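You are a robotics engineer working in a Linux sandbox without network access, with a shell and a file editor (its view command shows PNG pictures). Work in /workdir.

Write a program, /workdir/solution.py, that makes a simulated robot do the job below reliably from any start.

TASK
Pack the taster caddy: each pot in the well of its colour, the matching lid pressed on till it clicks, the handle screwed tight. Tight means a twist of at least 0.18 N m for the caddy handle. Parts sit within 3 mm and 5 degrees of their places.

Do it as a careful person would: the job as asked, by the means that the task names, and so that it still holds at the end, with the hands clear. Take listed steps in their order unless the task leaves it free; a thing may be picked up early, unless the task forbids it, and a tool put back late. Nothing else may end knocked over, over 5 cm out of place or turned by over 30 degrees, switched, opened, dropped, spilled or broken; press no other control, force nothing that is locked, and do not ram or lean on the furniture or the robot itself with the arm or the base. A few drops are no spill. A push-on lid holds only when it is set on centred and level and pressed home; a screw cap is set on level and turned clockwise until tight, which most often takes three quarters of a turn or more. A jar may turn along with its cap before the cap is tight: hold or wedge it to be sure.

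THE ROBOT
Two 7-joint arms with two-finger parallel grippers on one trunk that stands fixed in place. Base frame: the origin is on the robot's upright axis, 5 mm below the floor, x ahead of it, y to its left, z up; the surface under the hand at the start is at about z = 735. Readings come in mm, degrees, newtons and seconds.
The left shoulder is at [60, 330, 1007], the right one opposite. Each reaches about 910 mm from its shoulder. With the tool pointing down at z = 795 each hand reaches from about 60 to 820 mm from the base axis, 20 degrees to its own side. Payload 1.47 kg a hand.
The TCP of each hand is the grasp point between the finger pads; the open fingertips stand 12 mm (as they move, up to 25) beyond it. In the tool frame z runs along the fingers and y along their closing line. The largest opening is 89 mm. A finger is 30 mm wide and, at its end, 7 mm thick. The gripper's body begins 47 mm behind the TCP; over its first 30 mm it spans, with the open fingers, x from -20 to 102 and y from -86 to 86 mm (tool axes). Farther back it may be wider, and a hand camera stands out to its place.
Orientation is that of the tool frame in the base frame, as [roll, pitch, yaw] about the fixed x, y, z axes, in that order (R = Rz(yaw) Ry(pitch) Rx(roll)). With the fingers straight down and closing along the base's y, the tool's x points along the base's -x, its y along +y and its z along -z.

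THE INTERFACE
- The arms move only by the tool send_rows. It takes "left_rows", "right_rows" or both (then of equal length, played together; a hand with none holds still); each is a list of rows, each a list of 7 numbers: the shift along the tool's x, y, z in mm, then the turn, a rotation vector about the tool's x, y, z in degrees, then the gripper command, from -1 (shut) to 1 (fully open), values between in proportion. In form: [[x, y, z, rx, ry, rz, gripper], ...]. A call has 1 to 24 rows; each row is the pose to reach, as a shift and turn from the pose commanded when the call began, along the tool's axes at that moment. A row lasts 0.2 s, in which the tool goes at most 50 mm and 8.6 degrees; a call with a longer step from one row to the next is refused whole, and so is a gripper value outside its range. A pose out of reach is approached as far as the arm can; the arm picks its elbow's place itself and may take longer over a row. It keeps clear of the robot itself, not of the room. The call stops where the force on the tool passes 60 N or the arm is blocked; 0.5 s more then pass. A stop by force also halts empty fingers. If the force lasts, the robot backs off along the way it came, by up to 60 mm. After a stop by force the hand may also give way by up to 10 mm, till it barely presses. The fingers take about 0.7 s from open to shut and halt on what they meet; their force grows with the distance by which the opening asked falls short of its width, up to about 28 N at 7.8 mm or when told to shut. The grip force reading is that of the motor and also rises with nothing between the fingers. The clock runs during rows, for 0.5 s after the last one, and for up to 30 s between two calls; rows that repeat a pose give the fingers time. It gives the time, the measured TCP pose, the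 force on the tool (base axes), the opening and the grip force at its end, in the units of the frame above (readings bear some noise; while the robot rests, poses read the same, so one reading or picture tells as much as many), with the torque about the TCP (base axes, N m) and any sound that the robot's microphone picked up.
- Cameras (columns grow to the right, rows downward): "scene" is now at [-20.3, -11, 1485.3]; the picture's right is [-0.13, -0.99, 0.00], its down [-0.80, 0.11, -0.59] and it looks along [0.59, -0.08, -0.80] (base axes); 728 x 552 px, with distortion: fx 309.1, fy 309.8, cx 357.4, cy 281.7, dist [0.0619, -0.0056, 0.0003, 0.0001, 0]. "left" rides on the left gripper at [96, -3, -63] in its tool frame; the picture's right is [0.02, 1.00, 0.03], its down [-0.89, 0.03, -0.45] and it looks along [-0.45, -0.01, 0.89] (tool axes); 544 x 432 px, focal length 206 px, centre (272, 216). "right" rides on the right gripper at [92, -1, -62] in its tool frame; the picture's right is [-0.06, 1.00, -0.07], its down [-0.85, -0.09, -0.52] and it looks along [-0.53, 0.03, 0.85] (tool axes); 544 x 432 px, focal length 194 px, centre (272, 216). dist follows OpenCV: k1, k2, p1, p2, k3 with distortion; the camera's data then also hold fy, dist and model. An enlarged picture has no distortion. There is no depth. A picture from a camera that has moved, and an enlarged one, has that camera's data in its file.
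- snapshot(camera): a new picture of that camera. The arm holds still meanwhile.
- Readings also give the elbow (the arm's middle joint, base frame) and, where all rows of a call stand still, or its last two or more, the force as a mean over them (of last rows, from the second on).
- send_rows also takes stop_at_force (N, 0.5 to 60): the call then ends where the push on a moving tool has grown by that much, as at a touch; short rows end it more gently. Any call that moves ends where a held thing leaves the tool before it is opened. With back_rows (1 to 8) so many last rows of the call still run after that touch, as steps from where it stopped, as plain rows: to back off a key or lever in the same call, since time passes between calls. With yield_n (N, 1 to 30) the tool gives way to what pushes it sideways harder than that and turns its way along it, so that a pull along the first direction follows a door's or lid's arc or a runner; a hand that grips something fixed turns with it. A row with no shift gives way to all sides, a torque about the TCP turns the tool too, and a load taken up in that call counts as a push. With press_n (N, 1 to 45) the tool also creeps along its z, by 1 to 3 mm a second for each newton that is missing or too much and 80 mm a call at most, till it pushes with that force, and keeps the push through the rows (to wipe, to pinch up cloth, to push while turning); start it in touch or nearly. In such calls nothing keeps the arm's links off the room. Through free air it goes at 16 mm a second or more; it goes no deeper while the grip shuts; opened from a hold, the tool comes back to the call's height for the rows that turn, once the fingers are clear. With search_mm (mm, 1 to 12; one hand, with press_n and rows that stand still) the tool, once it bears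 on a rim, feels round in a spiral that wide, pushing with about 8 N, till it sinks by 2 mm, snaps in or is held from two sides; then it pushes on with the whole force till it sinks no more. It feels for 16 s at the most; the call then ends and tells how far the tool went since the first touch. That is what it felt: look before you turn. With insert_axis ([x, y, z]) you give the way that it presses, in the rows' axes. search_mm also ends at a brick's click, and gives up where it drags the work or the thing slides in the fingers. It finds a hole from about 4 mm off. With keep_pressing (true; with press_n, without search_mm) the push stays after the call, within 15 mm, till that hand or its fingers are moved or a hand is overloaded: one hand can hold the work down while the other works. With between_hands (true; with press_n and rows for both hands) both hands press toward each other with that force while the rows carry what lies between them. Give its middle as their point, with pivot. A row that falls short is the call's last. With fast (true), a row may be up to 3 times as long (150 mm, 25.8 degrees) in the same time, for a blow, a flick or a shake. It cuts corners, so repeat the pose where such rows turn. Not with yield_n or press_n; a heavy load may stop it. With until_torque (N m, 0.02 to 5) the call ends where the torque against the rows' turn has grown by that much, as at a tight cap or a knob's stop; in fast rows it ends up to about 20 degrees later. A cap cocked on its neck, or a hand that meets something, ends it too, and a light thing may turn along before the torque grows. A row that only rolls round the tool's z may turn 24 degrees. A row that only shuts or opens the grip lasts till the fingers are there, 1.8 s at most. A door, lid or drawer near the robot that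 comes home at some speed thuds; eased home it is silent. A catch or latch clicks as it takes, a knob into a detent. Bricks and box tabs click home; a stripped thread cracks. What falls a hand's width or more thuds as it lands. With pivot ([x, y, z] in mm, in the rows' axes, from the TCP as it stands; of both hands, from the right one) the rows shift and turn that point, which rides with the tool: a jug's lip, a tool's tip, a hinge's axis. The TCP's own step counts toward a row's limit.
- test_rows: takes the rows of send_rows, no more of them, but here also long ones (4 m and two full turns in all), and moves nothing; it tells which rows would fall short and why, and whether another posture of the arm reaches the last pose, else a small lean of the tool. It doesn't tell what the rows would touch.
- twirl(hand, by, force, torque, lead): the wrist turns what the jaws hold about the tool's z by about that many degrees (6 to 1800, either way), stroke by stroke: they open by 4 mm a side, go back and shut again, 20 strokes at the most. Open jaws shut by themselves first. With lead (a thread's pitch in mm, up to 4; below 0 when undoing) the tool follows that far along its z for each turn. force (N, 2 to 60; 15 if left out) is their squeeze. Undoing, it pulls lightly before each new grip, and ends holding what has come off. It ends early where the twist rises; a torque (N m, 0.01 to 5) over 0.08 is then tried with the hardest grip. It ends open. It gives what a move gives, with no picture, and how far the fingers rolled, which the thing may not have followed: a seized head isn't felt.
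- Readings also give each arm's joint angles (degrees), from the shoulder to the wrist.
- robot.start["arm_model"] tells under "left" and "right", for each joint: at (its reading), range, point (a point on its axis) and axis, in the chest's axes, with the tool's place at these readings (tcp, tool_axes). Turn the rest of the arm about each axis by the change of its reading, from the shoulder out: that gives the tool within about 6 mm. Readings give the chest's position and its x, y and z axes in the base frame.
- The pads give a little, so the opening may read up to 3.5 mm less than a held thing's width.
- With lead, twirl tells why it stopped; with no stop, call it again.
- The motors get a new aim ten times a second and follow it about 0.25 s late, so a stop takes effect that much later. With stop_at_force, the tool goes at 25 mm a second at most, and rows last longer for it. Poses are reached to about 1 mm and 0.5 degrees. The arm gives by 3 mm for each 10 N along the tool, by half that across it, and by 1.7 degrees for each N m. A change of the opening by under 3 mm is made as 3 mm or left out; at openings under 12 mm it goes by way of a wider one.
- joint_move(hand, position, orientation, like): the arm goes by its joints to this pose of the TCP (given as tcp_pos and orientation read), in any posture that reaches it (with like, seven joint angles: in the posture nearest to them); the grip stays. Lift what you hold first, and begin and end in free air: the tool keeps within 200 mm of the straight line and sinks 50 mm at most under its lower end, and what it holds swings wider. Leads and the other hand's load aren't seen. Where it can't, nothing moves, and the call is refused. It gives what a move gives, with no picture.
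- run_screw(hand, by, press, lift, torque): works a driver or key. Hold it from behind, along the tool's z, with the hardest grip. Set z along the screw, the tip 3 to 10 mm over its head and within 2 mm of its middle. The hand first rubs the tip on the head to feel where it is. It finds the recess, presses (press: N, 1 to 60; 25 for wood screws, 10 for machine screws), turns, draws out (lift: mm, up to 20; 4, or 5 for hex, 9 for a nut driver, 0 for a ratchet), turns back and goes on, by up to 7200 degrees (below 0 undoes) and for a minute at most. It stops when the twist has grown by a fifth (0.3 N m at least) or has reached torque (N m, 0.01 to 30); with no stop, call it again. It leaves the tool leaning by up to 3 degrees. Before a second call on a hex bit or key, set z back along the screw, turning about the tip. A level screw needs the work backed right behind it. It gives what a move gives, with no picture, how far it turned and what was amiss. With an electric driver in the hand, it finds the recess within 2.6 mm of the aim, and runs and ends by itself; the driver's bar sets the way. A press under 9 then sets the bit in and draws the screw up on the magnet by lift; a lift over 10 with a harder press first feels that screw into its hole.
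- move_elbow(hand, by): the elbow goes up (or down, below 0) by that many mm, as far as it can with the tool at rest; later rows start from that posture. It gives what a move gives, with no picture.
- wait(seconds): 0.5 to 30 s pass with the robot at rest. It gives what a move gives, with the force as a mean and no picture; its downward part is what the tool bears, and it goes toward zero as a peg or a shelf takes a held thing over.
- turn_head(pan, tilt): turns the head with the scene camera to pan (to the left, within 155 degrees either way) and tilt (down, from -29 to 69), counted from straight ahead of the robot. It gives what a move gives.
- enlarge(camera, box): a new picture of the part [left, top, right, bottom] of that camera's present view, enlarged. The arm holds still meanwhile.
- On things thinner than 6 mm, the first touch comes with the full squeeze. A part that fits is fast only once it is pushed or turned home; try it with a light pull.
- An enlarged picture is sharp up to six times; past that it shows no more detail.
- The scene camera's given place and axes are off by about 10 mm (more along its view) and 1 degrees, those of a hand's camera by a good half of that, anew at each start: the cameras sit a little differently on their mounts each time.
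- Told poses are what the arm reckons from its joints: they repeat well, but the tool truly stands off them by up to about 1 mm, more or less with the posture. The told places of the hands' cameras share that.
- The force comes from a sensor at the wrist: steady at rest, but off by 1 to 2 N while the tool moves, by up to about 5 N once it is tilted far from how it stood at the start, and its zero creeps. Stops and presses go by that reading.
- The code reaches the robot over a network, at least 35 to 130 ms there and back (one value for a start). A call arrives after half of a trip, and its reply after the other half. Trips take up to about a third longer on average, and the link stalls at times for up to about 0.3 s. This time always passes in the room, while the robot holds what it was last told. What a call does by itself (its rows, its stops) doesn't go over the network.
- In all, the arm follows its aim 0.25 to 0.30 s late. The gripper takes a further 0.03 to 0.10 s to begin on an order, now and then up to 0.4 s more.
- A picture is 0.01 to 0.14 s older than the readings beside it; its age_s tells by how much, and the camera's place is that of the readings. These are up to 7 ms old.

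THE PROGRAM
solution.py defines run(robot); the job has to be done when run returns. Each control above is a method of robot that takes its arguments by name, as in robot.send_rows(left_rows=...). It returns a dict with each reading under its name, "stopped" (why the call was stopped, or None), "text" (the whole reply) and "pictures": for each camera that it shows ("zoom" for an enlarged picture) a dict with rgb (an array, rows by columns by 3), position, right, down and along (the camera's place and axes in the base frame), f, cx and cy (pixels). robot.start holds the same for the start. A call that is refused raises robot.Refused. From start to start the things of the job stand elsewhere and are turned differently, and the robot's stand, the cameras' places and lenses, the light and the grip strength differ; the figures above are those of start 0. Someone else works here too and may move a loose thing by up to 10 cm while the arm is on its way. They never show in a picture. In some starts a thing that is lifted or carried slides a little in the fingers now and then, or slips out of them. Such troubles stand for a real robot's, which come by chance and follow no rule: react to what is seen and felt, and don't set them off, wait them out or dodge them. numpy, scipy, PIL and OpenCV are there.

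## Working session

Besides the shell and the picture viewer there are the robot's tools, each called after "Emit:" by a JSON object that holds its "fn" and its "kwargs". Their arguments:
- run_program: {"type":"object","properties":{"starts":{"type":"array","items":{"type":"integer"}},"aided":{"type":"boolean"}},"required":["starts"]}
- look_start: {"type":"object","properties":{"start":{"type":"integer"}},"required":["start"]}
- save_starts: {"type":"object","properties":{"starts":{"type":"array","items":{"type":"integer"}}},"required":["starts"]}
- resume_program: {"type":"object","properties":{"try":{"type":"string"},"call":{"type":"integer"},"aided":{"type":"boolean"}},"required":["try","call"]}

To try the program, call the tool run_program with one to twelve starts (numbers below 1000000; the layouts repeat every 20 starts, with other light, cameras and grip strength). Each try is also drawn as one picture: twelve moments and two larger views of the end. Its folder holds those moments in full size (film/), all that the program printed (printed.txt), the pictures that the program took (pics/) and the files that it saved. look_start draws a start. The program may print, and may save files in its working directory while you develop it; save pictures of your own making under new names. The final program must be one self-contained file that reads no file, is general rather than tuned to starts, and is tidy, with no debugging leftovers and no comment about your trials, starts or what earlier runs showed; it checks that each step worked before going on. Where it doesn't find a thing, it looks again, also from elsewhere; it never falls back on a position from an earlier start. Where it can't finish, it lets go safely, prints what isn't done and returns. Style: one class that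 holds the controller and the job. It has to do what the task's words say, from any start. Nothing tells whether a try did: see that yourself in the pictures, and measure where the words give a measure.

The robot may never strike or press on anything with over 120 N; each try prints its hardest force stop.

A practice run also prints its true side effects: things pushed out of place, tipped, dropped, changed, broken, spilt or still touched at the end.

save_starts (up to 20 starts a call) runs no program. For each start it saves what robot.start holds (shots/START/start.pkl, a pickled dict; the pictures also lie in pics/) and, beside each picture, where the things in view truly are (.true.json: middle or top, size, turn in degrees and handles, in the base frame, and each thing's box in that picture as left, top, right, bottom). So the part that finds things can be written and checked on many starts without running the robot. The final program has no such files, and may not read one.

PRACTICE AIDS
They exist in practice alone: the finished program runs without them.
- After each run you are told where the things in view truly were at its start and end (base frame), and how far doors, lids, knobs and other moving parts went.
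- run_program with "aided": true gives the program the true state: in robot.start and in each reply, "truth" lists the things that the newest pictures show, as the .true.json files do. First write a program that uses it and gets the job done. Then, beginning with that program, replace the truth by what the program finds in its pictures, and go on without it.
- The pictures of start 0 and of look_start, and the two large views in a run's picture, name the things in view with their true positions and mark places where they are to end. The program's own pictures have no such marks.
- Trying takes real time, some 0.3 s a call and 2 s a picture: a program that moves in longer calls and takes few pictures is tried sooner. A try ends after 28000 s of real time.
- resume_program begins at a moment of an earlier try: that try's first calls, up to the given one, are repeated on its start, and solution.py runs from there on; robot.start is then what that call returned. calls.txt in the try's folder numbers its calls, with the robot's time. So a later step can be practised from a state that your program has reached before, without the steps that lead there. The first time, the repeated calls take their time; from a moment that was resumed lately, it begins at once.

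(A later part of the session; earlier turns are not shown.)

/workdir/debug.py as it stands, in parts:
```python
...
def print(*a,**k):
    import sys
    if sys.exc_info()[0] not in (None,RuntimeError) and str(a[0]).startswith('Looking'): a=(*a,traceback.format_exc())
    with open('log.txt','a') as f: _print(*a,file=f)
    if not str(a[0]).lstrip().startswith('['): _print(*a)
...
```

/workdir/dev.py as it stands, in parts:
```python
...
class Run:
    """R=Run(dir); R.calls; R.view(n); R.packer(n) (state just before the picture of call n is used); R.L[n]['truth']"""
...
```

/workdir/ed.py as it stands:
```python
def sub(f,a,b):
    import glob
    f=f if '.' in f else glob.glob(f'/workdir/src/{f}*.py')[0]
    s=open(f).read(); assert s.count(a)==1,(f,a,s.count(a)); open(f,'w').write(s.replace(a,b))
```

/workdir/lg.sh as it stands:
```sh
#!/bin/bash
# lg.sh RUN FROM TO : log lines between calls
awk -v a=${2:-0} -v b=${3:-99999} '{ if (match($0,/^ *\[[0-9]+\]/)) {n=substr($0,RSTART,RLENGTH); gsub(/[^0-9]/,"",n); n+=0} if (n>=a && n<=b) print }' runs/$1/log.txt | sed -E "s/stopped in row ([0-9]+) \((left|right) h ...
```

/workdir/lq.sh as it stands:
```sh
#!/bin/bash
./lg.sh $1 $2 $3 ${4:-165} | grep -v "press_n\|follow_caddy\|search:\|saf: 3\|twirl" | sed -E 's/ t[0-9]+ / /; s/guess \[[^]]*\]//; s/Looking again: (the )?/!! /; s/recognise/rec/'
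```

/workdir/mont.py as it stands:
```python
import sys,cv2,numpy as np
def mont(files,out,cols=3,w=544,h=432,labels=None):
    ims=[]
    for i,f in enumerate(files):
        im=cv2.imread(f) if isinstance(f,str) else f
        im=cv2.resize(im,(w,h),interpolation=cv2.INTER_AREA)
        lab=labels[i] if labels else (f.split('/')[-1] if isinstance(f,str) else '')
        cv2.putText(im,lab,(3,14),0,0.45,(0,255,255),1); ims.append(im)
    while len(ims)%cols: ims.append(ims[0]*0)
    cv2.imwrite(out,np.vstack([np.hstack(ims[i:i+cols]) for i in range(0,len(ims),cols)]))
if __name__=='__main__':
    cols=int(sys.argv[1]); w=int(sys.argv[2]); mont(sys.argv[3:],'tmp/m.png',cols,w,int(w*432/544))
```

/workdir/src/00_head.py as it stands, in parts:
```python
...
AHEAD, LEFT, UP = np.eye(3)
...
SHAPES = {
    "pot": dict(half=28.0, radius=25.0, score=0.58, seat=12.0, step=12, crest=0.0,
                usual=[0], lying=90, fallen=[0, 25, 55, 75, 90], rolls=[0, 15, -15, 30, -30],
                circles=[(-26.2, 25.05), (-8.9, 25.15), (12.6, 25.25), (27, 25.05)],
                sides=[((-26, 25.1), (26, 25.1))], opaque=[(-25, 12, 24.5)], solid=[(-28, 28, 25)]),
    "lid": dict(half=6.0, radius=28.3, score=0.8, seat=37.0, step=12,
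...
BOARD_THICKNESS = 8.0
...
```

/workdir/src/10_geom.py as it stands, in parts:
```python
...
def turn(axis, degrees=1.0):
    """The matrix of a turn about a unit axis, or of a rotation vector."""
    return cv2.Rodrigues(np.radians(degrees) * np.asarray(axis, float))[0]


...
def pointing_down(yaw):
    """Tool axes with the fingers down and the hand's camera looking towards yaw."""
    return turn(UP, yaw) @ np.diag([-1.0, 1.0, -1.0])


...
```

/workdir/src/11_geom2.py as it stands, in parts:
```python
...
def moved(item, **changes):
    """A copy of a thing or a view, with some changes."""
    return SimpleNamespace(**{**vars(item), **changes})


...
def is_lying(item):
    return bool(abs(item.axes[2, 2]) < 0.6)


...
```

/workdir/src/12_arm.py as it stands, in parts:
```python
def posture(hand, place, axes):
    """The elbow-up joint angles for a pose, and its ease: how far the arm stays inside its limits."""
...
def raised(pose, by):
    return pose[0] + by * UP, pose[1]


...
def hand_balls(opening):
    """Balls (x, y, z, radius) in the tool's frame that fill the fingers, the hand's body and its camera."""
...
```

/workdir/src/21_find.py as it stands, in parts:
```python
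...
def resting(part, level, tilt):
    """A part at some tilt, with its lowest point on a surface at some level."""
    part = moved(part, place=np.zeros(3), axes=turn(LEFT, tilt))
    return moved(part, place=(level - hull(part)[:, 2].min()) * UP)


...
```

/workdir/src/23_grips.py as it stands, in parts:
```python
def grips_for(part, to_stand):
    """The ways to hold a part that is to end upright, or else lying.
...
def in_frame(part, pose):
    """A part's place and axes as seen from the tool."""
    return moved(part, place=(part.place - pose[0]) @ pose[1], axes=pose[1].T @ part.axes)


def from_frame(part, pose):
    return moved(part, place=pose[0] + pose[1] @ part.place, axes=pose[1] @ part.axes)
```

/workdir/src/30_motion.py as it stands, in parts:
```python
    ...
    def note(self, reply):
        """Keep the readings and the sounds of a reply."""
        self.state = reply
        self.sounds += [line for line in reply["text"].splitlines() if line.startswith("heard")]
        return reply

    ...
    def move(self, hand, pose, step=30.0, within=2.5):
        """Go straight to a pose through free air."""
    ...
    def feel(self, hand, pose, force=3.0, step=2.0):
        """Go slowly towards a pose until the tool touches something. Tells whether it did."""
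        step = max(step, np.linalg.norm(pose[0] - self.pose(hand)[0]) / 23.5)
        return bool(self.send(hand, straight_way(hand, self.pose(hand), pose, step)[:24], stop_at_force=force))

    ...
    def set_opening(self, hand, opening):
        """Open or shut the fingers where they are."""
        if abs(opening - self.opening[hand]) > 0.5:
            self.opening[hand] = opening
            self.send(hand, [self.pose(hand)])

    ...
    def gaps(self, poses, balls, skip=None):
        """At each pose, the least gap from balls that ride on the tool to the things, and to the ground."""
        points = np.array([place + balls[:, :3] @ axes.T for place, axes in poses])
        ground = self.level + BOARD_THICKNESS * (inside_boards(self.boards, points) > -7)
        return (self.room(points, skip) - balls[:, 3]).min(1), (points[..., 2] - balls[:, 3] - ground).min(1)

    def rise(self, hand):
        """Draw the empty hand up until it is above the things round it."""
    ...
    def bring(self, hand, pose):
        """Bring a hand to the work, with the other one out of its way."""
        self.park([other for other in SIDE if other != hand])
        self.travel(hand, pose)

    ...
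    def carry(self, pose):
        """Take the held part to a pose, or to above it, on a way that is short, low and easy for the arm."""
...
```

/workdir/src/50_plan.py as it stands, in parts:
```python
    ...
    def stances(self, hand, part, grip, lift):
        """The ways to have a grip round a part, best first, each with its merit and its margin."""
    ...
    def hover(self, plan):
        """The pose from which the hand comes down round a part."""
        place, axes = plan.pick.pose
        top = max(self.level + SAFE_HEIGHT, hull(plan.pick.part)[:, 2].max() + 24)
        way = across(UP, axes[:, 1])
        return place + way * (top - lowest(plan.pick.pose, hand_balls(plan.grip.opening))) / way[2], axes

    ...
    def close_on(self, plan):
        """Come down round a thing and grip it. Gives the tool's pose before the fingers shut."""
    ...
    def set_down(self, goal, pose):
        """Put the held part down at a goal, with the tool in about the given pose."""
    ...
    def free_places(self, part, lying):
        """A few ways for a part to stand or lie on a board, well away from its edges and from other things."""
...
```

```bash
cd /workdir && sed -n 598,612p runs/037_start16338/calls.txt | cut -c1-260; cat src/10_geom.py src/11_geom2.py src/12_arm.py | grep -n "def \|^[A-Z_]* =" ; sed -n '/def hand_balls/,/^def posture/p' src/12_arm.py; grep -n -A4 "def is_lying\|def is_upright\|def finger_length" src/*.py
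```

```text
598 1098.4 s send_rows
599 1099.4 s wait
600 1099.5 s enlarge
601 1100.4 s send_rows
602 1101.5 s send_rows
603 1104.4 s send_rows
604 1105.3 s send_rows
605 1107.9 s wait
606 1108.8 s send_rows
607 1110.4 s send_rows
608 1119.9 s joint_move
609 1123.6 s joint_move
610 1124.5 s joint_move
611 1125.5 s wait
612 1125.6 s enlarge
3:def unit(v):
7:def across(v, axis):
12:def heading(yaw):
17:def bearing(v):
21:def angle(a, b):
25:def signed_angle(a, b, axis):
29:def corner(a, b, opposite):
34:def turn(axis, degrees=1.0):
39:def swing(a, b):
44:def pointing_down(yaw):
49:def leaning(yaw, degrees):
54:def turn_vector(axes):
58:def turn_between(a, b):
63:def thing(kind, place, scale, axes=np.eye(3), colour=None):
69:def moved(item, **changes):
74:def turned_over(item):
78:def name_of(item):
82:def is_lying(item):
86:def is_upright(item):
90:def circle(height, radius, spacing):
98:def segment(a, b, spacing):
104:def grid(half_x, half_y, step):
110:def hidden(points, eye, cylinder):
123:def project(view, points):
128:def framed(view, pixels, margin=3):
132:def sample(image, pixels):
137:def corrected(view, error):
142:def edge_field(view, blur):
155:def normals(view, points, tangents):
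160:def doubled(normal):
165:def nearest_edges(view, points, tangents, span):
183:def posture(hand, place, axes):
205:def pose_of(hand, joints):
216:def straight_way(hand, start, end, step):
234:def joint_way(hand, start, end):
239:def nearer_hand(place):
243:def raised(pose, by):
247:def finger_length(opening):
252:def hand_balls(opening):
262:def lowest(pose, balls):
def hand_balls(opening):
    """Balls (x, y, z, radius) in the tool's frame that fill the fingers, the hand's body and its camera."""
    y, z = opening / 2, finger_length(opening)
    half = [(x, y + 3.5, z - 3.5, 3.6) for x in (-12.5, -6, 0, 6, 12.5)]
    half += [(x, y + 7, z - back, 7) for x in (-9, 0, 9) for back in (13, 22, 31, 40)]
    half += [(0, y + 10, z - 54, 15), (0, y + 35, z - 76, 17), (0, 28, -70, 25), (-10, 12, -110, 48)]
    middle = [(0, 0, -70, 25), (92, 0, -75, 26), (60, 0, -105, 14), (0, 0, -175, 48), (0, 0, -245, 60)]
    return np.vstack([half, np.array(half) * [1, -1, 1, 1], middle])


def lowest(pose, balls):
    """The height of the lowest point of some balls that ride on the tool."""
    return (pose[0][2] + balls[:, :3] @ pose[1][2] - balls[:, 3]).min()
src/11_geom2.py:26:def is_lying(item):
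src/11_geom2.py-27-    return bool(abs(item.axes[2, 2]) < 0.6)
src/11_geom2.py-28-
src/11_geom2.py-29-
src/11_geom2.py:30:def is_upright(item):
src/11_geom2.py-31-    return bool(item.axes[2, 2] >= 0.6)
src/11_geom2.py-32-
src/11_geom2.py-33-
src/11_geom2.py-34-def circle(height, radius, spacing):
--
src/12_arm.py:67:def finger_length(opening):
src/12_arm.py-68-    """How far the fingertips stand beyond the TCP."""
src/12_arm.py-69-    return np.interp(opening, [0, 20, 35, 50, 62, 75, 89], [24.1, 25.2, 24.5, 22.8, 20.5, 17.4, 12.2])
src/12_arm.py-70-
src/12_arm.py-71-
```

```bash
cd /workdir && cat > tmp/edge.py <<'E'
hand=s.held.hand
def P(tag):
    t={x['name']:x for x in r.snapshot(camera=hand)['truth']}['orange pot lid']
    print(tag,{k:v for k,v in t.items() if k not in('name','box','size')},s.state[hand+'_wrist_force'],s.state[hand+'_width'],s.state[hand+'_tcp_pos'])
part=from_frame(s.held,s.pose(hand))
goal=moved(part,place=part.place-20*UP)
s.tare=np.array(s.state[hand+'_wrist_force'])
pose=raised(s.pose(hand),-20)
P('above')
s.feel(hand,raised(pose,8),force=4.5,step=5); s.feel(hand,raised(pose,-12),step=1)
P('touch')
g=s.held.grip; s.held=None
s.set_opening(hand,g.width+4); P('open4')
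s.note(r.wait(seconds=2)); P('wait')
s.set_opening(hand,g.opening); P('open')
s.rise(hand); P('risen')
E
python3 res.py runs/037_start16338 600 tmp/edge.py
```

```text
state from call 600
```

Emit:
{"fn": "resume_program", "kwargs": {"try": "037_start16338", "call": 600, "aided": true}}

```text
start 16338: the program ran to its end; ended at 1111 s after 13 calls; force stops 0; side effects: none; picture: runs/038_start16338/film.png
truly, at the start (base frame, mm): taster caddy middle [503.0, 118.0, 742.0], turned -103.0 degrees; red cracker pot middle [527.0, -153.0, 757.0], turned -114.0 degrees; green cracker pot middle [728.0, 221.0, 749.0], turned 174.0 degrees; orange cracker pot middle [696.0, 374.0, 757.0], turned 27.0 degrees; cream cracker pot middle [564.0, -23.0, 757.0], turned -158.0 degrees; red pot lid middle [486.0, 306.0, 737.0], turned 33.0 degrees; green pot lid middle [418.0, -10.0, 737.0], turned -116.0 degrees; orange pot lid middle [548.0, 386.0, 737.0], turned 56.0 degrees; cream pot lid middle [331.0, -143.0, 729.0], turned -20.0 degrees; caddy handle middle [658.0, -29.0, 742.0], turned 30.0 degrees; caddy parts board middle [515.0, -96.0, 727.0], turned -95.0 degrees; brown mailer left lid wing middle [470.0, -342.0, 725.0], turned to 0.0 degrees (shut 90.0, open 0.0); brown mailer left back ear middle [383.0, -369.0, 725.0], turned to 0.0 degrees (shut 90.0, open 0.0); caddy parts board middle [597.0, 356.0, 727.0], turned -115.0 degrees; brown mailer left inner wall middle [277.0, -353.0, 725.0], turned to 0.0 degrees (shut 90.0, open 0.0); brown mailer left wall top middle [291.0, -379.0, 725.0], turned to 0.0 degrees (shut 90.0, open 0.0)
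truly, at the end (base frame, mm): taster caddy middle [503.0, 118.0, 742.0], turned -103.0 degrees; red cracker pot middle [556.0, 151.0, 759.0], turned 123.0 degrees; green cracker pot middle [536.0, 64.0, 759.0], turned -162.0 degrees; orange cracker pot middle [470.0, 172.0, 759.0], turned -18.0 degrees; cream cracker pot middle [449.0, 84.0, 759.0], turned -145.0 degrees; red pot lid middle [556.0, 151.0, 782.0], turned 23.0 degrees; green pot lid middle [536.0, 64.0, 782.0], turned -107.0 degrees; orange pot lid middle [618.0, 364.0, 737.0], turned -1.0 degrees; cream pot lid middle [449.0, 84.0, 782.0], turned 6.0 degrees; caddy handle middle [656.0, -25.0, 742.0], turned 107.0 degrees; caddy parts board middle [597.0, 356.0, 727.0], turned -115.0 degrees; brown mailer right front ear middle [339.0, -665.0, 725.0], turned to -0.0 degrees (shut 90.0, open 0.0); brown mailer front wall middle [283.0, -557.0, 725.0], turned to 0.0 degrees (shut 90.0, open 0.0); cracker sample box middle [319.0, -860.0, 738.0], turned -17.0 degrees; brown mailer right outer wall middle [418.0, -629.0, 725.0], turned to 0.0 degrees (shut 90.0, open 0.0); brown mailer right wall top middle [431.0, -655.0, 725.0], turned to 0.0 degrees (shut 90.0, open 0.0)
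truly, parts that move: brown mailer left lid wing turns from 90 (shut) to 0 (open) degrees: 0 at the start, 0 to 0 on the way, 0 at the end; brown mailer left back ear turns from 90 (shut) to 0 (open) degrees: 0 at the start, 0 to 0 on the way, 0 at the end; brown mailer left inner wall turns from 90 (shut) to 0 (open) degrees: 0 at the start, 0 to 0 on the way, 0 at the end; brown mailer left wall top turns from 90 (shut) to 0 (open) degrees: 0 at the start, 0 to 0 on the way, 0 at the end; brown mailer right front ear turns from 90 (shut) to 0 (open) degrees: -0 at the start, -0 to -0 on the way, -0 at the end; brown mailer front wall turns from 90 (shut) to 0 (open) degrees: 0 at the start, 0 to 0 on the way, 0 at the end; brown mailer right outer wall turns from 90 (shut) to 0 (open) degrees: 0 at the start, 0 to 0 on the way, 0 at the end; brown mailer right wall top turns from 90 (shut) to 0 (open) degrees: 0 at the start, 0 to 0 on the way, 0 at the end
above {'centre': [623.0, 339.0, 776.0], 'yaw': 10.0, 'tilt': 91, 'foot_top_z': [744.0, 809.0]} [0.9, -1.1, -3.3] 52.4 [627.4, 315.5, 781.2]
touch {'centre': [624.0, 339.0, 757.0], 'yaw': 10.0, 'tilt': 91, 'foot_top_z': [725.0, 790.0]} [1.0, -0.8, -2.7] 52.4 [627.7, 315.3, 762.1]
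open4 {'centre': [617.0, 364.0, 737.0], 'yaw': -1.0, 'tilt': 180, 'foot_top_z': [731.0, 743.0]} [1.0, -1.0, -3.2] 56.4 [627.6, 315.3, 762.0]
wait {'centre': [618.0, 364.0, 737.0], 'yaw': -1.0, 'tilt': 180, 'foot_top_z': [731.0, 742.0]} [0.9, -0.9, -3.0] 56.4 [627.7, 315.3, 762.1]
open {'centre': [618.0, 364.0, 737.0], 'yaw': -1.0, 'tilt': 180, 'foot_top_z': [731.0, 742.0]} [0.9, -1.0, -3.1] 68.4 [627.7, 315.3, 762.1]
risen {'centre': [618.0, 364.0, 737.0], 'yaw': -1.0, 'tilt': 180, 'foot_top_z': [731.0, 742.0]} [0.9, -0.9, -3.5] 68.4 [627.3, 314.8, 834.2]
```

```bash
cd /workdir && cat > tmp/edge.py <<'E'
hand=s.held.hand
def P(tag):
    t={x['name']:x for x in r.snapshot(camera=hand)['truth']}.get('orange pot lid')
    print(tag,t and (t['centre'],t['tilt']),s.state[hand+'_wrist_force'],s.state[hand+'_width'])
    return t
base=s.pose(hand); held0=s.held; c0=from_frame(s.held,base).place
for lean,up in ((1,0),(2,0),(4,0),(12,0),(16,3),(20,8),(24,16)):
    ax=base[1][:,1]; part=from_frame(s.held,base)
    R=max((turn(ax,sg*lean) for sg in(1,-1)),key=lambda R:(R@part.axes)[2,2])
    pose=(c0+R@(base[0]-c0),R@base[1])
    print('lean',lean,'ease',posture(hand,*pose)[1],'gaps',s.gaps([raised(pose,-19+up)],hand_balls(56),'orange lid'))
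    s.carry(pose); s.move(hand,pose)
    s.tare=np.array(s.state[hand+'_wrist_force'])
    if up: s.feel(hand,raised(pose,-19+up),step=1)
    else: s.feel(hand,raised(pose,-12),force=4.5,step=5); s.feel(hand,raised(pose,-32),step=1)
    P(' touch')
    g=s.held.grip; s.held=None
    s.set_opening(hand,g.width+4); s.note(r.wait(seconds=1)); s.set_opening(hand,g.opening); s.rise(hand); t=P(' risen')
    if t['tilt']<170: break
    part=moved(part,place=np.array(t['centre']),axes=turn(LEFT,180)); s.parts['orange lid']=part
    st=max(s.stances(hand,part,g,80),key=lambda o:o.merit-abs(o.roll-128)/30)
    plan=SimpleNamespace(name='orange lid',hand=hand,grip=g,pick=st)
    s.bring(hand,s.hover(plan)); p=in_frame(st.part,s.close_on(plan)); s.held=moved(p,place=p.place*[1,0,1],hand=hand,grip=g)
E
sed -i 's/((1,0),(2,0),(4,0),(12,0),(16,3),(20,8),(24,16))/((4,0),(12,0),(16,3),(20,8),(24,16))/' tmp/edge.py; python3 res.py runs/037_start16338 600 tmp/edge.py
```

```text
state from call 600
```

Emit:
{"fn": "resume_program", "kwargs": {"try": "037_start16338", "call": 600, "aided": true}}

```text
start 16338: the program ran to its end; ended at 1106 s after 5 calls; force stops 0; side effects: none; picture: runs/039_start16338/film.png
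truly, at the start (base frame, mm): taster caddy middle [503.0, 118.0, 742.0], turned -103.0 degrees; red cracker pot middle [527.0, -153.0, 757.0], turned -114.0 degrees; green cracker pot middle [728.0, 221.0, 749.0], turned 174.0 degrees; orange cracker pot middle [696.0, 374.0, 757.0], turned 27.0 degrees; cream cracker pot middle [564.0, -23.0, 757.0], turned -158.0 degrees; red pot lid middle [486.0, 306.0, 737.0], turned 33.0 degrees; green pot lid middle [418.0, -10.0, 737.0], turned -116.0 degrees; orange pot lid middle [548.0, 386.0, 737.0], turned 56.0 degrees; cream pot lid middle [331.0, -143.0, 729.0], turned -20.0 degrees; caddy handle middle [658.0, -29.0, 742.0], turned 30.0 degrees; caddy parts board middle [515.0, -96.0, 727.0], turned -95.0 degrees; brown mailer left lid wing middle [470.0, -342.0, 725.0], turned to 0.0 degrees (shut 90.0, open 0.0); brown mailer left back ear middle [383.0, -369.0, 725.0], turned to 0.0 degrees (shut 90.0, open 0.0); caddy parts board middle [597.0, 356.0, 727.0], turned -115.0 degrees; brown mailer left inner wall middle [277.0, -353.0, 725.0], turned to 0.0 degrees (shut 90.0, open 0.0); brown mailer left wall top middle [291.0, -379.0, 725.0], turned to 0.0 degrees (shut 90.0, open 0.0)
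truly, at the end (base frame, mm): taster caddy middle [503.0, 118.0, 742.0], turned -103.0 degrees; red cracker pot middle [556.0, 151.0, 759.0], turned 123.0 degrees; green cracker pot middle [536.0, 64.0, 759.0], turned -162.0 degrees; orange cracker pot middle [470.0, 172.0, 759.0], turned -18.0 degrees; cream cracker pot middle [449.0, 84.0, 759.0], turned -145.0 degrees; red pot lid middle [556.0, 151.0, 782.0], turned 23.0 degrees; green pot lid middle [536.0, 64.0, 782.0], turned -107.0 degrees; orange pot lid middle [614.0, 364.0, 737.0], turned -27.0 degrees; cream pot lid middle [449.0, 84.0, 782.0], turned 6.0 degrees; caddy handle middle [656.0, -25.0, 742.0], turned 107.0 degrees; caddy parts board middle [597.0, 356.0, 727.0], turned -115.0 degrees; brown mailer right front ear middle [339.0, -665.0, 725.0], turned to -0.0 degrees (shut 90.0, open 0.0); brown mailer front wall middle [283.0, -557.0, 725.0], turned to 0.0 degrees (shut 90.0, open 0.0); cracker sample box middle [319.0, -860.0, 738.0], turned -17.0 degrees; brown mailer right outer wall middle [418.0, -629.0, 725.0], turned to 0.0 degrees (shut 90.0, open 0.0); brown mailer right wall top middle [431.0, -655.0, 725.0], turned to 0.0 degrees (shut 90.0, open 0.0)
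truly, parts that move: brown mailer left lid wing turns from 90 (shut) to 0 (open) degrees: 0 at the start, 0 to 0 on the way, 0 at the end; brown mailer left back ear turns from 90 (shut) to 0 (open) degrees: 0 at the start, 0 to 0 on the way, 0 at the end; brown mailer left inner wall turns from 90 (shut) to 0 (open) degrees: 0 at the start, 0 to 0 on the way, 0 at the end; brown mailer left wall top turns from 90 (shut) to 0 (open) degrees: 0 at the start, 0 to 0 on the way, 0 at the end; brown mailer right front ear turns from 90 (shut) to 0 (open) degrees: -0 at the start, -0 to -0 on the way, -0 at the end; brown mailer front wall turns from 90 (shut) to 0 (open) degrees: 0 at the start, 0 to 0 on the way, 0 at the end; brown mailer right outer wall turns from 90 (shut) to 0 (open) degrees: 0 at the start, 0 to 0 on the way, 0 at the end; brown mailer right wall top turns from 90 (shut) to 0 (open) degrees: 0 at the start, 0 to 0 on the way, 0 at the end
lean 4 ease 26.747884510379436 gaps (array([25.1]), array([5.9]))
Traceback (most recent call last):
  File "solution.py", line 1882, in run
    s.carry(pose); s.move(hand,pose)
    ~~~~~~~^^^^^^
  File "solution.py", line 1041, in carry
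    self.send(hand, way[k:k + 24])
    ~~~~~~~~~^^^^^^^^^^^^^^^^^^^^^
  File "solution.py", line 1847, in send
    return _send(s,hand,poses,**k)
  File "solution.py", line 899, in send
    self.lose_hold()
    ~~~~~~~~~~~~~~^^
  File "solution.py", line 910, in lose_hold
    raise RuntimeError(f"the {name_of(held)} slipped out of the fingers")
RuntimeError: the orange lid slipped out of the fingers
```

```bash
cd /workdir && cat > tmp/edge.py <<'E'
NAME='red lid'; TN='red pot lid'
hand=s.held.hand; part0=from_frame(s.held,s.pose(hand))
def P(tag,cam=None):
    t={x['name']:x for x in r.snapshot(camera=cam or hand)['truth']}.get(TN)
    print(tag,t and (t['centre'],t['tilt']),s.state[hand+'_wrist_force'],s.state[hand+'_width'])
    return t
def down(pose,up):
    s.carry(raised(pose,20)); s.move(hand,raised(pose,20))
    s.tare=np.array(s.state[hand+'_wrist_force'])
    s.feel(hand,raised(pose,max(8,up)),force=4.5,step=5); s.feel(hand,raised(pose,up or -12),step=1)
    P(' touch')
    g=s.held.grip; s.held=None
    s.set_opening(hand,g.width+4); s.note(r.wait(seconds=1)); s.set_opening(hand,g.opening); s.rise(hand); return P(' risen')
t=down(raised(s.pose(hand),-20),0)
todo=[(148,4,0),(148,13,0),(142,17,0),(142,21,0),(142,25,6),(142,29,15),(148,1,0),(148,-2,0)]
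for _ in range(16):
    if not todo or 20<t['tilt']<160: break
    over=t['tilt']>90
    part=moved(part0,place=np.array(t['centre']),axes=turn(LEFT,180*over)); s.parts[NAME]=part
    g=grips_for(moved(part,axes=turn(LEFT,180)),False)[0]
    if over: tilt,lean,up=todo[0]; g=moved(g,axes=pointing_down(0)@turn(LEFT,tilt))
    else: tilt,lean,up=-32,-10,0; g=moved(g,axes=pointing_down(0)@turn(LEFT,tilt),height=-g.height)
    print('try',tilt,lean,up)
    rest=resting(part,s.level+BOARD_THICKNESS,90-lean)
    goals=[moved(rest,place=np.r_[q.place[:2],rest.place[2]],axes=turn(UP,yaw)@rest.axes) for q in s.free_places(part,True)[::18] for yaw in range(0,360,20)]
    pl=max((o for q in goals for o in s.stances(hand,moved(q,place=q.place+up*UP),g,60)),key=lambda o:o.merit)
    st=max(s.stances(hand,part,g,80),key=lambda o:o.merit-abs(o.roll-pl.roll)/90)
    print(' margins',round(st.margin,1),round(pl.margin,1),'ease',round(st.ease),round(pl.ease))
    plan=SimpleNamespace(name=NAME,hand=hand,grip=g,pick=st)
    try:
        s.bring(hand,s.hover(plan)); p=in_frame(st.part,s.close_on(plan)); s.held=moved(p,place=p.place*[1,0,1],hand=hand,grip=g)
        t=down(raised(pl.pose,-up),up)
        if over: todo.pop(0)
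    except RuntimeError as e:
        print(e); s.held=None; s.set_opening(hand,g.opening); s.rise(hand); t=P(' lost')
E
python3 res.py runs/037_start17347 551 tmp/edge.py
```

```text
state from call 551
```

Emit:
{"fn": "resume_program", "kwargs": {"try": "037_start17347", "call": 551, "aided": true}}

```text
start 17347: the program ran to its end; ended at 1495 s after 257 calls; force stops 0; side effects: none; picture: runs/040_start17347/film.png
truly, at the start (base frame, mm): taster caddy middle [668.0, -205.0, 744.0], turned -19.0 degrees; red cracker pot middle [678.0, -14.0, 760.0], turned 65.0 degrees; green cracker pot middle [644.0, -459.0, 760.0], turned -45.0 degrees; orange cracker pot middle [799.0, 39.0, 760.0], turned 103.0 degrees; cream cracker pot middle [513.0, -526.0, 760.0], turned 100.0 degrees; red pot lid middle [498.0, -416.0, 737.0], turned -154.0 degrees; green pot lid middle [456.0, -287.0, 729.0], turned 43.0 degrees; orange pot lid middle [590.0, 86.0, 737.0], turned -112.0 degrees; cream pot lid middle [426.0, -437.0, 737.0], turned 175.0 degrees; caddy handle middle [551.0, -338.0, 744.0], turned 138.0 degrees; brown mailer left lid wing middle [463.0, -640.0, 724.0], turned to 0.0 degrees (shut 90.0, open 0.0); caddy parts board middle [548.0, -445.0, 727.0], turned -91.0 degrees; brown mailer left back ear middle [391.0, -696.0, 724.0], turned to 0.0 degrees (shut 90.0, open 0.0); brown mailer left inner wall middle [287.0, -718.0, 724.0], turned to 0.0 degrees (shut 90.0, open 0.0); brown mailer left wall top middle [309.0, -738.0, 724.0], turned to 0.0 degrees (shut 90.0, open 0.0); brown mailer left outer wall middle [331.0, -758.0, 724.0], turned to 0.0 degrees (shut 90.0, open 0.0)
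truly, at the end (base frame, mm): taster caddy middle [668.0, -205.0, 744.0], turned -19.0 degrees; red cracker pot middle [637.0, -139.0, 763.0], turned 55.0 degrees; green cracker pot middle [732.0, -174.0, 763.0], turned -21.0 degrees; orange cracker pot middle [602.0, -238.0, 763.0], turned 82.0 degrees; cream cracker pot middle [698.0, -269.0, 763.0], turned 143.0 degrees; red pot lid middle [611.0, -439.0, 737.0], turned 135.0 degrees; green pot lid middle [732.0, -174.0, 790.0], turned -35.0 degrees; orange pot lid middle [575.0, -146.0, 746.0], turned 172.0 degrees; cream pot lid middle [698.0, -269.0, 790.0], turned -160.0 degrees; caddy handle middle [552.0, -338.0, 744.0], turned 114.0 degrees; caddy parts board middle [549.0, -445.0, 727.0], turned -91.0 degrees; brown mailer tuck flap middle [596.0, -652.0, 724.0], turned to -0.0 degrees (shut 90.0, open 0.0); brown mailer left lid wing middle [463.0, -640.0, 724.0], turned to 0.0 degrees (shut 90.0, open 0.0); brown mailer lid middle [541.0, -713.0, 724.0], turned to -0.0 degrees (shut 90.0, open 0.0); brown mailer left back ear middle [391.0, -696.0, 724.0], turned to 0.0 degrees (shut 90.0, open 0.0); brown mailer right lid wing middle [621.0, -783.0, 724.0], turned to 0.0 degrees (shut 90.0, open 0.0)
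truly, parts that move: brown mailer left lid wing turns from 90 (shut) to 0 (open) degrees: 0 at the start, 0 to 0 on the way, 0 at the end; brown mailer left back ear turns from 90 (shut) to 0 (open) degrees: 0 at the start, 0 to 0 on the way, 0 at the end; brown mailer left inner wall turns from 90 (shut) to 0 (open) degrees: 0 at the start, 0 to 0 on the way, 0 at the end; brown mailer left wall top turns from 90 (shut) to 0 (open) degrees: 0 at the start, 0 to 0 on the way, 0 at the end; brown mailer left outer wall turns from 90 (shut) to 0 (open) degrees: 0 at the start, 0 to 0 on the way, 0 at the end; brown mailer left front ear turns from 90 (shut) to 0 (open) degrees: -0 at the start, -0 to -0 on the way, -0 at the end; brown mailer tuck flap turns from 90 (shut) to 0 (open) degrees: -0 at the start, -0 to -0 on the way, -0 at the end; brown mailer lid turns from 90 (shut) to 0 (open) degrees: -0 at the start, -0 to -0 on the way, -0 at the end
 touch ([587.0, -486.0, 761.0], 90) [-0.3, -2.0, -2.0] 60.0
 risen ([566.0, -500.0, 737.0], 180) [-0.1, -1.6, -2.3] 76.0
try 148 4 0
 margins 7.9 26.2 ease 32 34
 touch ([628.0, 55.0, 761.0], 86) [-0.8, -1.0, 0.6] 59.3
 risen ([654.0, 33.0, 737.0], 180) [-1.1, -1.0, 0.1] 76.4
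try 148 13 0
 margins 7.9 22.0 ease 26 24
 touch ([608.0, -464.0, 761.0], 77) [1.8, -0.3, 0.8] 60.0
 risen ([622.0, -421.0, 737.0], 180) [1.7, -0.4, 0.0] 76.0
try 142 17 0
 margins 6.6 23.0 ease 58 27
 touch ([629.0, 55.0, 761.0], 73) [-0.8, -1.3, 0.8] 59.3
 risen ([605.0, 81.0, 737.0], 0) [-1.0, -1.2, -0.3] 76.4
try -32 -10 0
 margins 7.9 23.5 ease 30 24
 touch ([608.0, -465.0, 760.0], 100) [1.8, 0.0, 0.7] 59.3
 risen ([602.0, -492.0, 737.0], 180) [1.5, -0.1, 0.3] 76.4
try 142 21 0
 margins 6.6 20.3 ease 56 24
 touch ([608.0, -464.0, 760.0], 66) [1.6, 0.1, 1.0] 59.3
 risen ([604.0, -489.0, 737.0], 0) [1.6, -0.2, 0.5] 76.4
try -32 -10 0
 margins 7.9 23.5 ease 32 28
 touch ([628.0, 55.0, 760.0], 100) [-1.1, -1.2, 0.9] 59.3
 risen ([605.0, 75.0, 737.0], 180) [-1.3, -1.2, 0.2] 76.4
try 142 25 6
 margins 6.6 19.5 ease 31 25
 touch ([608.0, -465.0, 767.0], 65) [1.7, -0.2, 0.4] 60.0
 risen ([599.0, -499.0, 737.0], 0) [1.7, -0.2, 0.2] 76.0
try -32 -10 0
 margins 7.9 23.5 ease 25 28
 touch ([628.0, 55.0, 760.0], 102) [-1.1, -1.0, 0.8] 59.3
 risen ([608.0, 72.0, 737.0], 180) [-1.3, -1.2, -0.1] 76.4
try 142 29 15
 margins 6.6 17.4 ease 30 25
 touch ([608.0, -465.0, 777.0], 61) [1.5, -0.2, 0.4] 59.7
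 risen ([594.0, -491.0, 737.0], 0) [1.5, 0.1, 0.4] 75.6
try -32 -10 0
 margins 7.9 23.5 ease 32 28
 touch ([627.0, 55.0, 761.0], 100) [-1.1, -0.9, 0.7] 60.0
 risen ([605.0, 76.0, 737.0], 180) [-1.4, -0.7, 0.3] 76.0
try 148 1 0
 margins 7.9 27.4 ease 29 26
 touch ([608.0, -465.0, 760.0], 89) [1.7, 0.1, 0.9] 59.3
 risen ([614.0, -429.0, 737.0], 180) [1.4, -0.2, 0.6] 76.4
try 148 -2 0
 margins 7.9 29.8 ease 33 25
 touch ([607.0, -465.0, 761.0], 92) [1.0, 0.2, 1.7] 60.0
 risen ([611.0, -439.0, 737.0], 180) [0.7, 0.2, 1.2] 76.0
```

```bash
cd /workdir && python3 - <<'E'
from ed import sub
sub('00','''                usual=[0], lying=90, fallen=[0, 25, 50, 70, 90], rolls=[0, 20, -20],''','''                usual=[0], lying=66, fallen=[0, 25, 50, 70, 90], rolls=[0, 20, -20],''')
sub('00','''#   usual, lying, fallen   how its axis is tilted as a rule, on its side, and after a fall''','''#   usual, lying, fallen   how its axis is tilted as a rule, when it is laid on its side, and after a fall''')
sub('23','''[(tilt, 10 * np.sign(tilt), 0, 6 * s - 5, 0) for tilt in (148, -132)],''','''[(tilt, 10 * np.sign(tilt), 0, 6 * s - up, up - 5) for tilt, up in ((142, 5), (-111, 6.5))],''')
sub('60','''        self.set_down(plan.place.part, plan.place.pose)
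        self.laid = {plan.name} if is_lying(plan.place.part) else set()
''','''        goal = plan.place.part
        self.set_down(goal, plan.place.pose)
        self.laid = {plan.name} if is_lying(goal) else set()
        if self.laid and part.kind == "lid":
            flat = resting(part, self.level + BOARD_THICKNESS, 0)
            spot = goal.place - SHAPES["lid"]["radius"] * goal.axes[:, 2]
            self.parts[plan.name] = moved(flat, place=np.r_[spot[:2], flat.place[2]], measured=False)
''')
sub('60','''        """Take a part to a free place."""''','''        """Take a part to a free place. A lid that is set on its edge tips over, right side up."""''')
E
./lq.sh 037_start12241 200 330 | head -60; echo; ./lq.sh 037_start17347 290 345; echo;  ./lg.sh 037_start14292 0 999 | grep -n -A12 "pick_up: red lid"
```

```text
[200] rec: 2 cream lid [732. 272.9 754.7] tilt 0.0 sc 0.58 r 0.72 ERR [ 1. -1.1 0.7] T0
[205] pick_up: cream lid left tilt 0 h -4.8 open 74 merit 18.6 margin 2.2 ease 39,42 w 57.3/57.5
[207] DROP cream lid row 15/18 at [596.5 22.7 835.5] caddy [628.9 44.5 766.2]
!! cream lid slipped out of the fingers.
[221] inspect: False  r 0.37 -> cream lid [328.4 131.8 762.3] tilt 20.4 sc 0.63 r 0.37 ERR [-278.6 113.8 -31.7] T107
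[231] inspect: False  r 0.36 -> cream lid [590.8 -15.6 803.7] tilt 10.7 sc 0.33 r 0.36 ERR [-16.2 -33.6 9.7] T107
[231] inspect: False  r 0.00 -> cream lid [590.7 -12.9 789.7] tilt 0.0 sc 0.00 r 0.00 ERR [-16.3 -30.9 -4.3] T107
[244] inspect: False  r 0.26 -> cream lid [680.2 118.5 764.6] tilt 24.8 sc 0.37 r 0.26 ERR [ 73.2 100.5 -29.4] T107
[244] inspect: False  r 0.00 -> cream lid [590.7 -12.9 789.7] tilt 0.0 sc 0.00 r 0.00 ERR [-16.3 -30.9 -4.3] T107
[257] inspect: False  r 0.26 -> cream lid [602. -52. 775.5] tilt 42.0 sc 0.36 r 0.26 ERR [ -5. -70. -18.5] T107
[257] inspect: False  r 0.00 -> cream lid [590.7 -12.9 789.7] tilt 0.0 sc 0.00 r 0.00 ERR [-16.3 -30.9 -4.3] T107
[270] inspect: False  r 0.33 -> cream lid [605.5 13.9 787.6] tilt 119.0 sc 0.41 r 0.33 ERR [-1.5 -4.1 -6.4] T107
[270] inspect: False  r 0.00 -> cream lid [590.7 -12.9 789.7] tilt 0.0 sc 0.00 r 0.00 ERR [-16.3 -30.9 -4.3] T107
[284] inspect: False  r 0.45 -> cream lid [590. 7.4 764.3] tilt 14.2 sc 0.43 r 0.45 ERR [-17. -10.6 -29.7] T107
[284] inspect: False  r 0.41 -> cream lid [608.6 16.9 802.1] tilt 41.0 sc 0.44 r 0.41 ERR [ 1.6 -1.1 8.1] T107
[284] inspect: False  r 0.00 -> cream lid [590.7 -12.9 789.7] tilt 0.0 sc 0.00 r 0.00 ERR [-16.3 -30.9 -4.3] T107
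[287] inspect: False  r 0.42 -> cream lid [330.9 136.5 762.3] tilt 24.6 sc 0.58 r 0.42 ERR [-276.1 118.5 -31.7] T107
[296] inspect: False  r 0.23 -> cream lid [560.5 93.7 763.8] tilt 15.8 sc 0.41 r 0.23 ERR [-46.5 75.7 -30.2] T107
[296] inspect: False  r 0.00 -> cream lid [590.7 -12.9 789.7] tilt 0.0 sc 0.00 r 0.00 ERR [-16.3 -30.9 -4.3] T107
[309] inspect: False  r 0.79 -> cream lid [322. -81.7 752.2] tilt 23.0 sc 0.64 r 0.79 ERR [-285. -99.7 -41.8] T107
[309] inspect: False  r 0.50 -> cream lid [322. -81.7 752.2] tilt 23.0 sc 0.64 r 0.50 ERR [-285. -99.7 -41.8] T107
[318] inspect: False  r 0.33 -> cream lid [577.5 -30.3 775.7] tilt 17.4 sc 0.41 r 0.33 ERR [-29.5 -48.3 -18.3] T107
[318] inspect: False  r 0.00 -> cream lid [590.7 -12.9 789.7] tilt 0.0 sc 0.00 r 0.00 ERR [-16.3 -30.9 -4.3] T107
[322] inspect: False  r 0.00 -> cream lid [590.7 -12.9 789.7] tilt 0.0 sc 0.00 r 0.00 ERR [-16.3 -30.9 -4.3] T107
[326] inspect: False  r 0.00 -> cream lid [590.7 -12.9 789.7] tilt 0.0 sc 0.00 r 0.00 ERR [-16.3 -30.9 -4.3] T107
[330] rec: 1 green lid [686.4 430.4 752.2] tilt 13.2 sc 0.73 r 0.91 ERR [ 1.4 -0.6 0.2] T13

[292] pick_up: orange lid right tilt 0 h -5.1 open 76 merit 18.7 margin 2.4 ease 42,30 w 60.4/60.1
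[294] DROP orange lid row 15/18 at [ 589.9 -200.9 821.7] caddy [ 667.9 -205. 750.7]
!! orange lid slipped out of the fingers.
[308] inspect: True  r 0.61 -> orange lid [ 577.6 -146.7 747.9] tilt 137.3 sc 0.69 r 0.86 ERR [-0.4 0.3 0.9] T137
[311] rec: 1 red lid [ 497.8 -415.4 736.9] tilt 0.0 sc 0.79 r 0.99 ERR [-0.2 0.6 -0.1] T0
[311] rec: 1 cream lid [ 425.9 -436.7 737.6] tilt 0.0 sc 0.59 r 0.74 ERR [-0.1 0.3 0.6] T0
[314] rec: 2 red lid [ 497.9 -415.7 737.3] tilt 0.0 sc 0.77 r 0.95 ERR [-0.1 0.3 0.3] T0
[314] rec: 1 cream lid [ 426. -436.8 737.8] tilt 0.0 sc 0.59 r 0.74 ERR [0. 0.2 0.8] T0
[319] pick_up: red lid right tilt 0 h -5.1 open 76 merit 17.4 margin 2.4 ease 13,28 w 59.3/60.1
[321] DROP red lid row 15/16 at [ 636.2 -139.6 822.7] caddy [ 667.4 -204.8 750.7]
!! red lid slipped out of the fingers.
[335] inspect: True  r 0.34 -> red lid [ 612.7 -185.4 775. ] tilt 138.4 sc 0.55 r 0.69 ERR [-0.3 0.6 1. ] T139
[338] rec: 1 red lid [ 612.8 -185.4 775.3] tilt 138.3 sc 0.67 r 0.84 ERR [-0.2 0.6 1.3] T139
[338] rec: 1 orange lid [ 577.1 -146. 748.3] tilt 138.3 sc 0.53 r 0.59 ERR [1.1 0. 2.3] T141
[341] rec: 2 red lid [ 612.9 -185.5 775.3] tilt 137.8 sc 0.62 r 0.70 ERR [-0.1 0.5 1.3] T139
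[341] rec: 1 orange lid [ 574.8 -145.2 746.6] tilt 140.9 sc 0.73 r 0.85 ERR [-1.2 0.8 0.6] T141

112:[434] t789 pick_up: red lid right tilt 10 h -2.9 open 69 merit 16.1 margin 2.0 ease 22,29 w 53.3/53.2
113-[439] t795 check_hold: red lid [682.1 -60.4 813.5] tilt 0.4 sc 0.64 r 1.05 ERR [-0.9 0.6 0.5] T0 d [-0. -0.6 -0. ] [-0. -0. -0.]
114-[439] t795 follow_caddy: True caddy [ 641.3 -110.1 745.5] tilt 0.0 sc 0.83 r 0.00 ERR [-0.7 0.9 -0.1] T0 yaw 6.0
115- [446] {saf: 3.0} p[684.3, -60.0, 801.7] F[0.2, 0.1, 0.7] T[-0.04, -0.02, 0.01] w53.3 q7 10.7 TOUCH 16
116- [447] {press_n: 7} p[685.4, -59.9, 801.5] F[-1.0, -0.1, 6.4] T[-0.04, 0.03, 0.01] w53.3 q7 10.7 
117- [451] {} p[683.9, -60.9, 798.8] F[0.1, -0.1, 0.2] T[-0.01, -0.02, 0.01] w69.1 q7 10.7 [heard: snap] 
118- [457] {saf: 3.0} p[681.7, -60.7, 812.2] F[-0.1, 0.2, 0.7] T[-0.05, -0.04, 0.01] w13.9 q7 8.5 TOUCH 12
119-[457] t818 touch_top: red lid 1.4
120- [458] {press_n: 13} p[682.1, -60.3, 811.7] F[-3.0, -1.1, 13.3] T[-0.09, 0.1, 0.0] w13.9 q7 8.5 
121-[467] t829 recognise: 1 handle [ 679.3 -270. 738.4] tilt 94.9 sc 0.54 r 0.93 ERR [-0.7 -0. -1.6] T94
122-[471] t835 recognise: 2 handle [ 679.7 -269.3 739.7] tilt 93.9 sc 0.56 r 1.09 ERR [-0.3 0.7 -0.3] T94
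123-[476] t844 pick_up: handle right tilt 90 h -9.4 open 34 merit 25.3 margin 1.0 ease 38,25 w 17.5/17.9
124-[481] t850 check_hold: handle [ 621.6 -309.3 761.4] tilt 92.5 sc 0.61 r 1.09 ERR [-0.4 0.7 0.4] T92 d [-1.5 -0.2 1.8] [ 0. -3.8 -0.3]
```

```bash
cd /workdir && sed -n 438,462p runs/037_start14292/calls.txt | cut -c1-260; ls runs/037_start14292; python3 - <<'E'
from dev import *
R=Run('037_start14292')
for n in R.calls:
    if n>430:
        t=R.L[n]['truth']; print(n,[(k[:9],t[k]['centre'],t[k]['tilt'],t[k]['foot_top_z']) for k in ('red pot lid','red cracker pot','green pot lid')])
E
grep -h "heard" runs/03[1-7]*/log.txt | grep -v press_n | cut -c1-200 | head -30
```

```text
438 795.0 s wait
439 795.0 s enlarge
440 796.2 s send_rows
441 797.0 s send_rows
442 797.9 s send_rows
443 798.7 s send_rows
444 799.5 s send_rows
445 800.3 s send_rows
446 804.1 s send_rows
447 805.9 s send_rows
448 806.7 s send_rows
449 807.5 s send_rows
450 808.3 s send_rows
451 809.4 s send_rows
452 810.7 s send_rows
453 811.9 s send_rows
454 812.7 s send_rows
455 813.9 s joint_move
456 814.7 s send_rows
457 817.7 s send_rows
458 819.5 s send_rows
459 820.3 s send_rows
460 821.1 s send_rows
461 822.0 s send_rows
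462 822.8 s send_rows
calls.txt
film
film.png
log.pkl
log.txt
pics
printed.txt
solution.py
439 [('red pot l', [683.0, -61.0, 813.0], 0, [808.0, 819.0]), ('red crack', [682.0, -61.0, 757.0], 0, [730.0, 783.0]), ('green pot', [691.0, -151.0, 780.0], 0, [775.0, 786.0])]
467 [('red pot l', [681.0, -61.0, 782.0], 0, [776.0, 787.0]), ('red crack', [681.0, -61.0, 757.0], 0, [730.0, 783.0]), ('green pot', [691.0, -151.0, 780.0], 0, [775.0, 786.0])]
471 [('red pot l', [681.0, -61.0, 782.0], 0, [776.0, 787.0]), ('red crack', [681.0, -61.0, 757.0], 0, [730.0, 783.0]), ('green pot', [691.0, -151.0, 780.0], 0, [775.0, 786.0])]
481 [('red pot l', [681.0, -61.0, 782.0], 0, [776.0, 787.0]), ('red crack', [681.0, -61.0, 757.0], 0, [730.0, 783.0]), ('green pot', [691.0, -151.0, 780.0], 0, [775.0, 786.0])]
491 [('red pot l', [681.0, -61.0, 782.0], 0, [776.0, 787.0]), ('red crack', [681.0, -61.0, 757.0], 0, [730.0, 783.0]), ('green pot', [691.0, -151.0, 780.0], 0, [775.0, 786.0])]
497 [('red pot l', [681.0, -61.0, 782.0], 0, [776.0, 787.0]), ('red crack', [681.0, -61.0, 757.0], 0, [730.0, 783.0]), ('green pot', [691.0, -151.0, 780.0], 0, [775.0, 786.0])]
508 [('red pot l', [681.0, -61.0, 782.0], 0, [776.0, 787.0]), ('red crack', [681.0, -61.0, 757.0], 0, [730.0, 783.0]), ('green pot', [691.0, -151.0, 780.0], 0, [775.0, 786.0])]
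509 [('red pot l', [681.0, -61.0, 782.0], 0, [776.0, 787.0]), ('red crack', [681.0, -61.0, 757.0], 0, [730.0, 783.0]), ('green pot', [691.0, -151.0, 780.0], 0, [775.0, 786.0])]
510 [('red pot l', [681.0, -61.0, 782.0], 0, [776.0, 787.0]), ('red crack', [681.0, -61.0, 757.0], 0, [730.0, 783.0]), ('green pot', [691.0, -151.0, 780.0], 0, [775.0, 786.0])]
513 [('red pot l', [681.0, -61.0, 782.0], 0, [776.0, 787.0]), ('red crack', [681.0, -61.0, 757.0], 0, [730.0, 783.0]), ('green pot', [691.0, -151.0, 780.0], 0, [775.0, 786.0])]
516 [('red pot l', [681.0, -61.0, 782.0], 0, [776.0, 787.0]), ('red crack', [681.0, -61.0, 757.0], 0, [730.0, 783.0]), ('green pot', [691.0, -151.0, 780.0], 0, [775.0, 786.0])]
519 [('red pot l', [681.0, -61.0, 782.0], 0, [776.0, 787.0]), ('red crack', [681.0, -61.0, 757.0], 0, [730.0, 783.0]), ('green pot', [691.0, -151.0, 780.0], 0, [775.0, 786.0])]
522 [('red pot l', [681.0, -61.0, 782.0], 0, [776.0, 787.0]), ('red crack', [681.0, -61.0, 757.0], 0, [730.0, 783.0]), ('green pot', [691.0, -151.0, 780.0], 0, [775.0, 786.0])]
527 [('red pot l', [681.0, -61.0, 782.0], 0, [776.0, 787.0]), ('red crack', [681.0, -61.0, 757.0], 0, [730.0, 783.0]), ('green pot', [691.0, -151.0, 780.0], 0, [775.0, 786.0])]
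536 [('red pot l', [681.0, -61.0, 782.0], 0, [776.0, 787.0]), ('red crack', [681.0, -61.0, 757.0], 0, [730.0, 783.0]), ('green pot', [691.0, -151.0, 780.0], 0, [775.0, 786.0])]
546 [('red pot l', [681.0, -61.0, 782.0], 0, [776.0, 787.0]), ('red crack', [681.0, -61.0, 757.0], 0, [730.0, 783.0]), ('green pot', [691.0, -151.0, 780.0], 0, [775.0, 786.0])]
550 [('red pot l', [681.0, -61.0, 782.0], 0, [776.0, 787.0]), ('red crack', [681.0, -61.0, 757.0], 0, [730.0, 783.0]), ('green pot', [691.0, -151.0, 780.0], 0, [775.0, 786.0])]
559 [('red pot l', [681.0, -61.0, 782.0], 0, [776.0, 787.0]), ('red crack', [681.0, -61.0, 757.0], 0, [730.0, 783.0]), ('green pot', [691.0, -151.0, 780.0], 0, [775.0, 786.0])]
562 [('red pot l', [681.0, -61.0, 782.0], 0, [776.0, 787.0]), ('red crack', [681.0, -61.0, 757.0], 0, [730.0, 783.0]), ('green pot', [691.0, -151.0, 780.0], 0, [775.0, 786.0])]
     [259] send_rows {} p[569.1, 85.0, 802.2] F[-0.5, -0.3, 0.1] T[0.06, -0.09, -0.01] w68.0 q7 -30.3  ['heard: snap'] 
     [451] send_rows {} p[683.9, -60.9, 798.8] F[0.1, -0.1, 0.2] T[-0.01, -0.02, 0.01] w69.1 q7 10.7  ['heard: snap'] 
```

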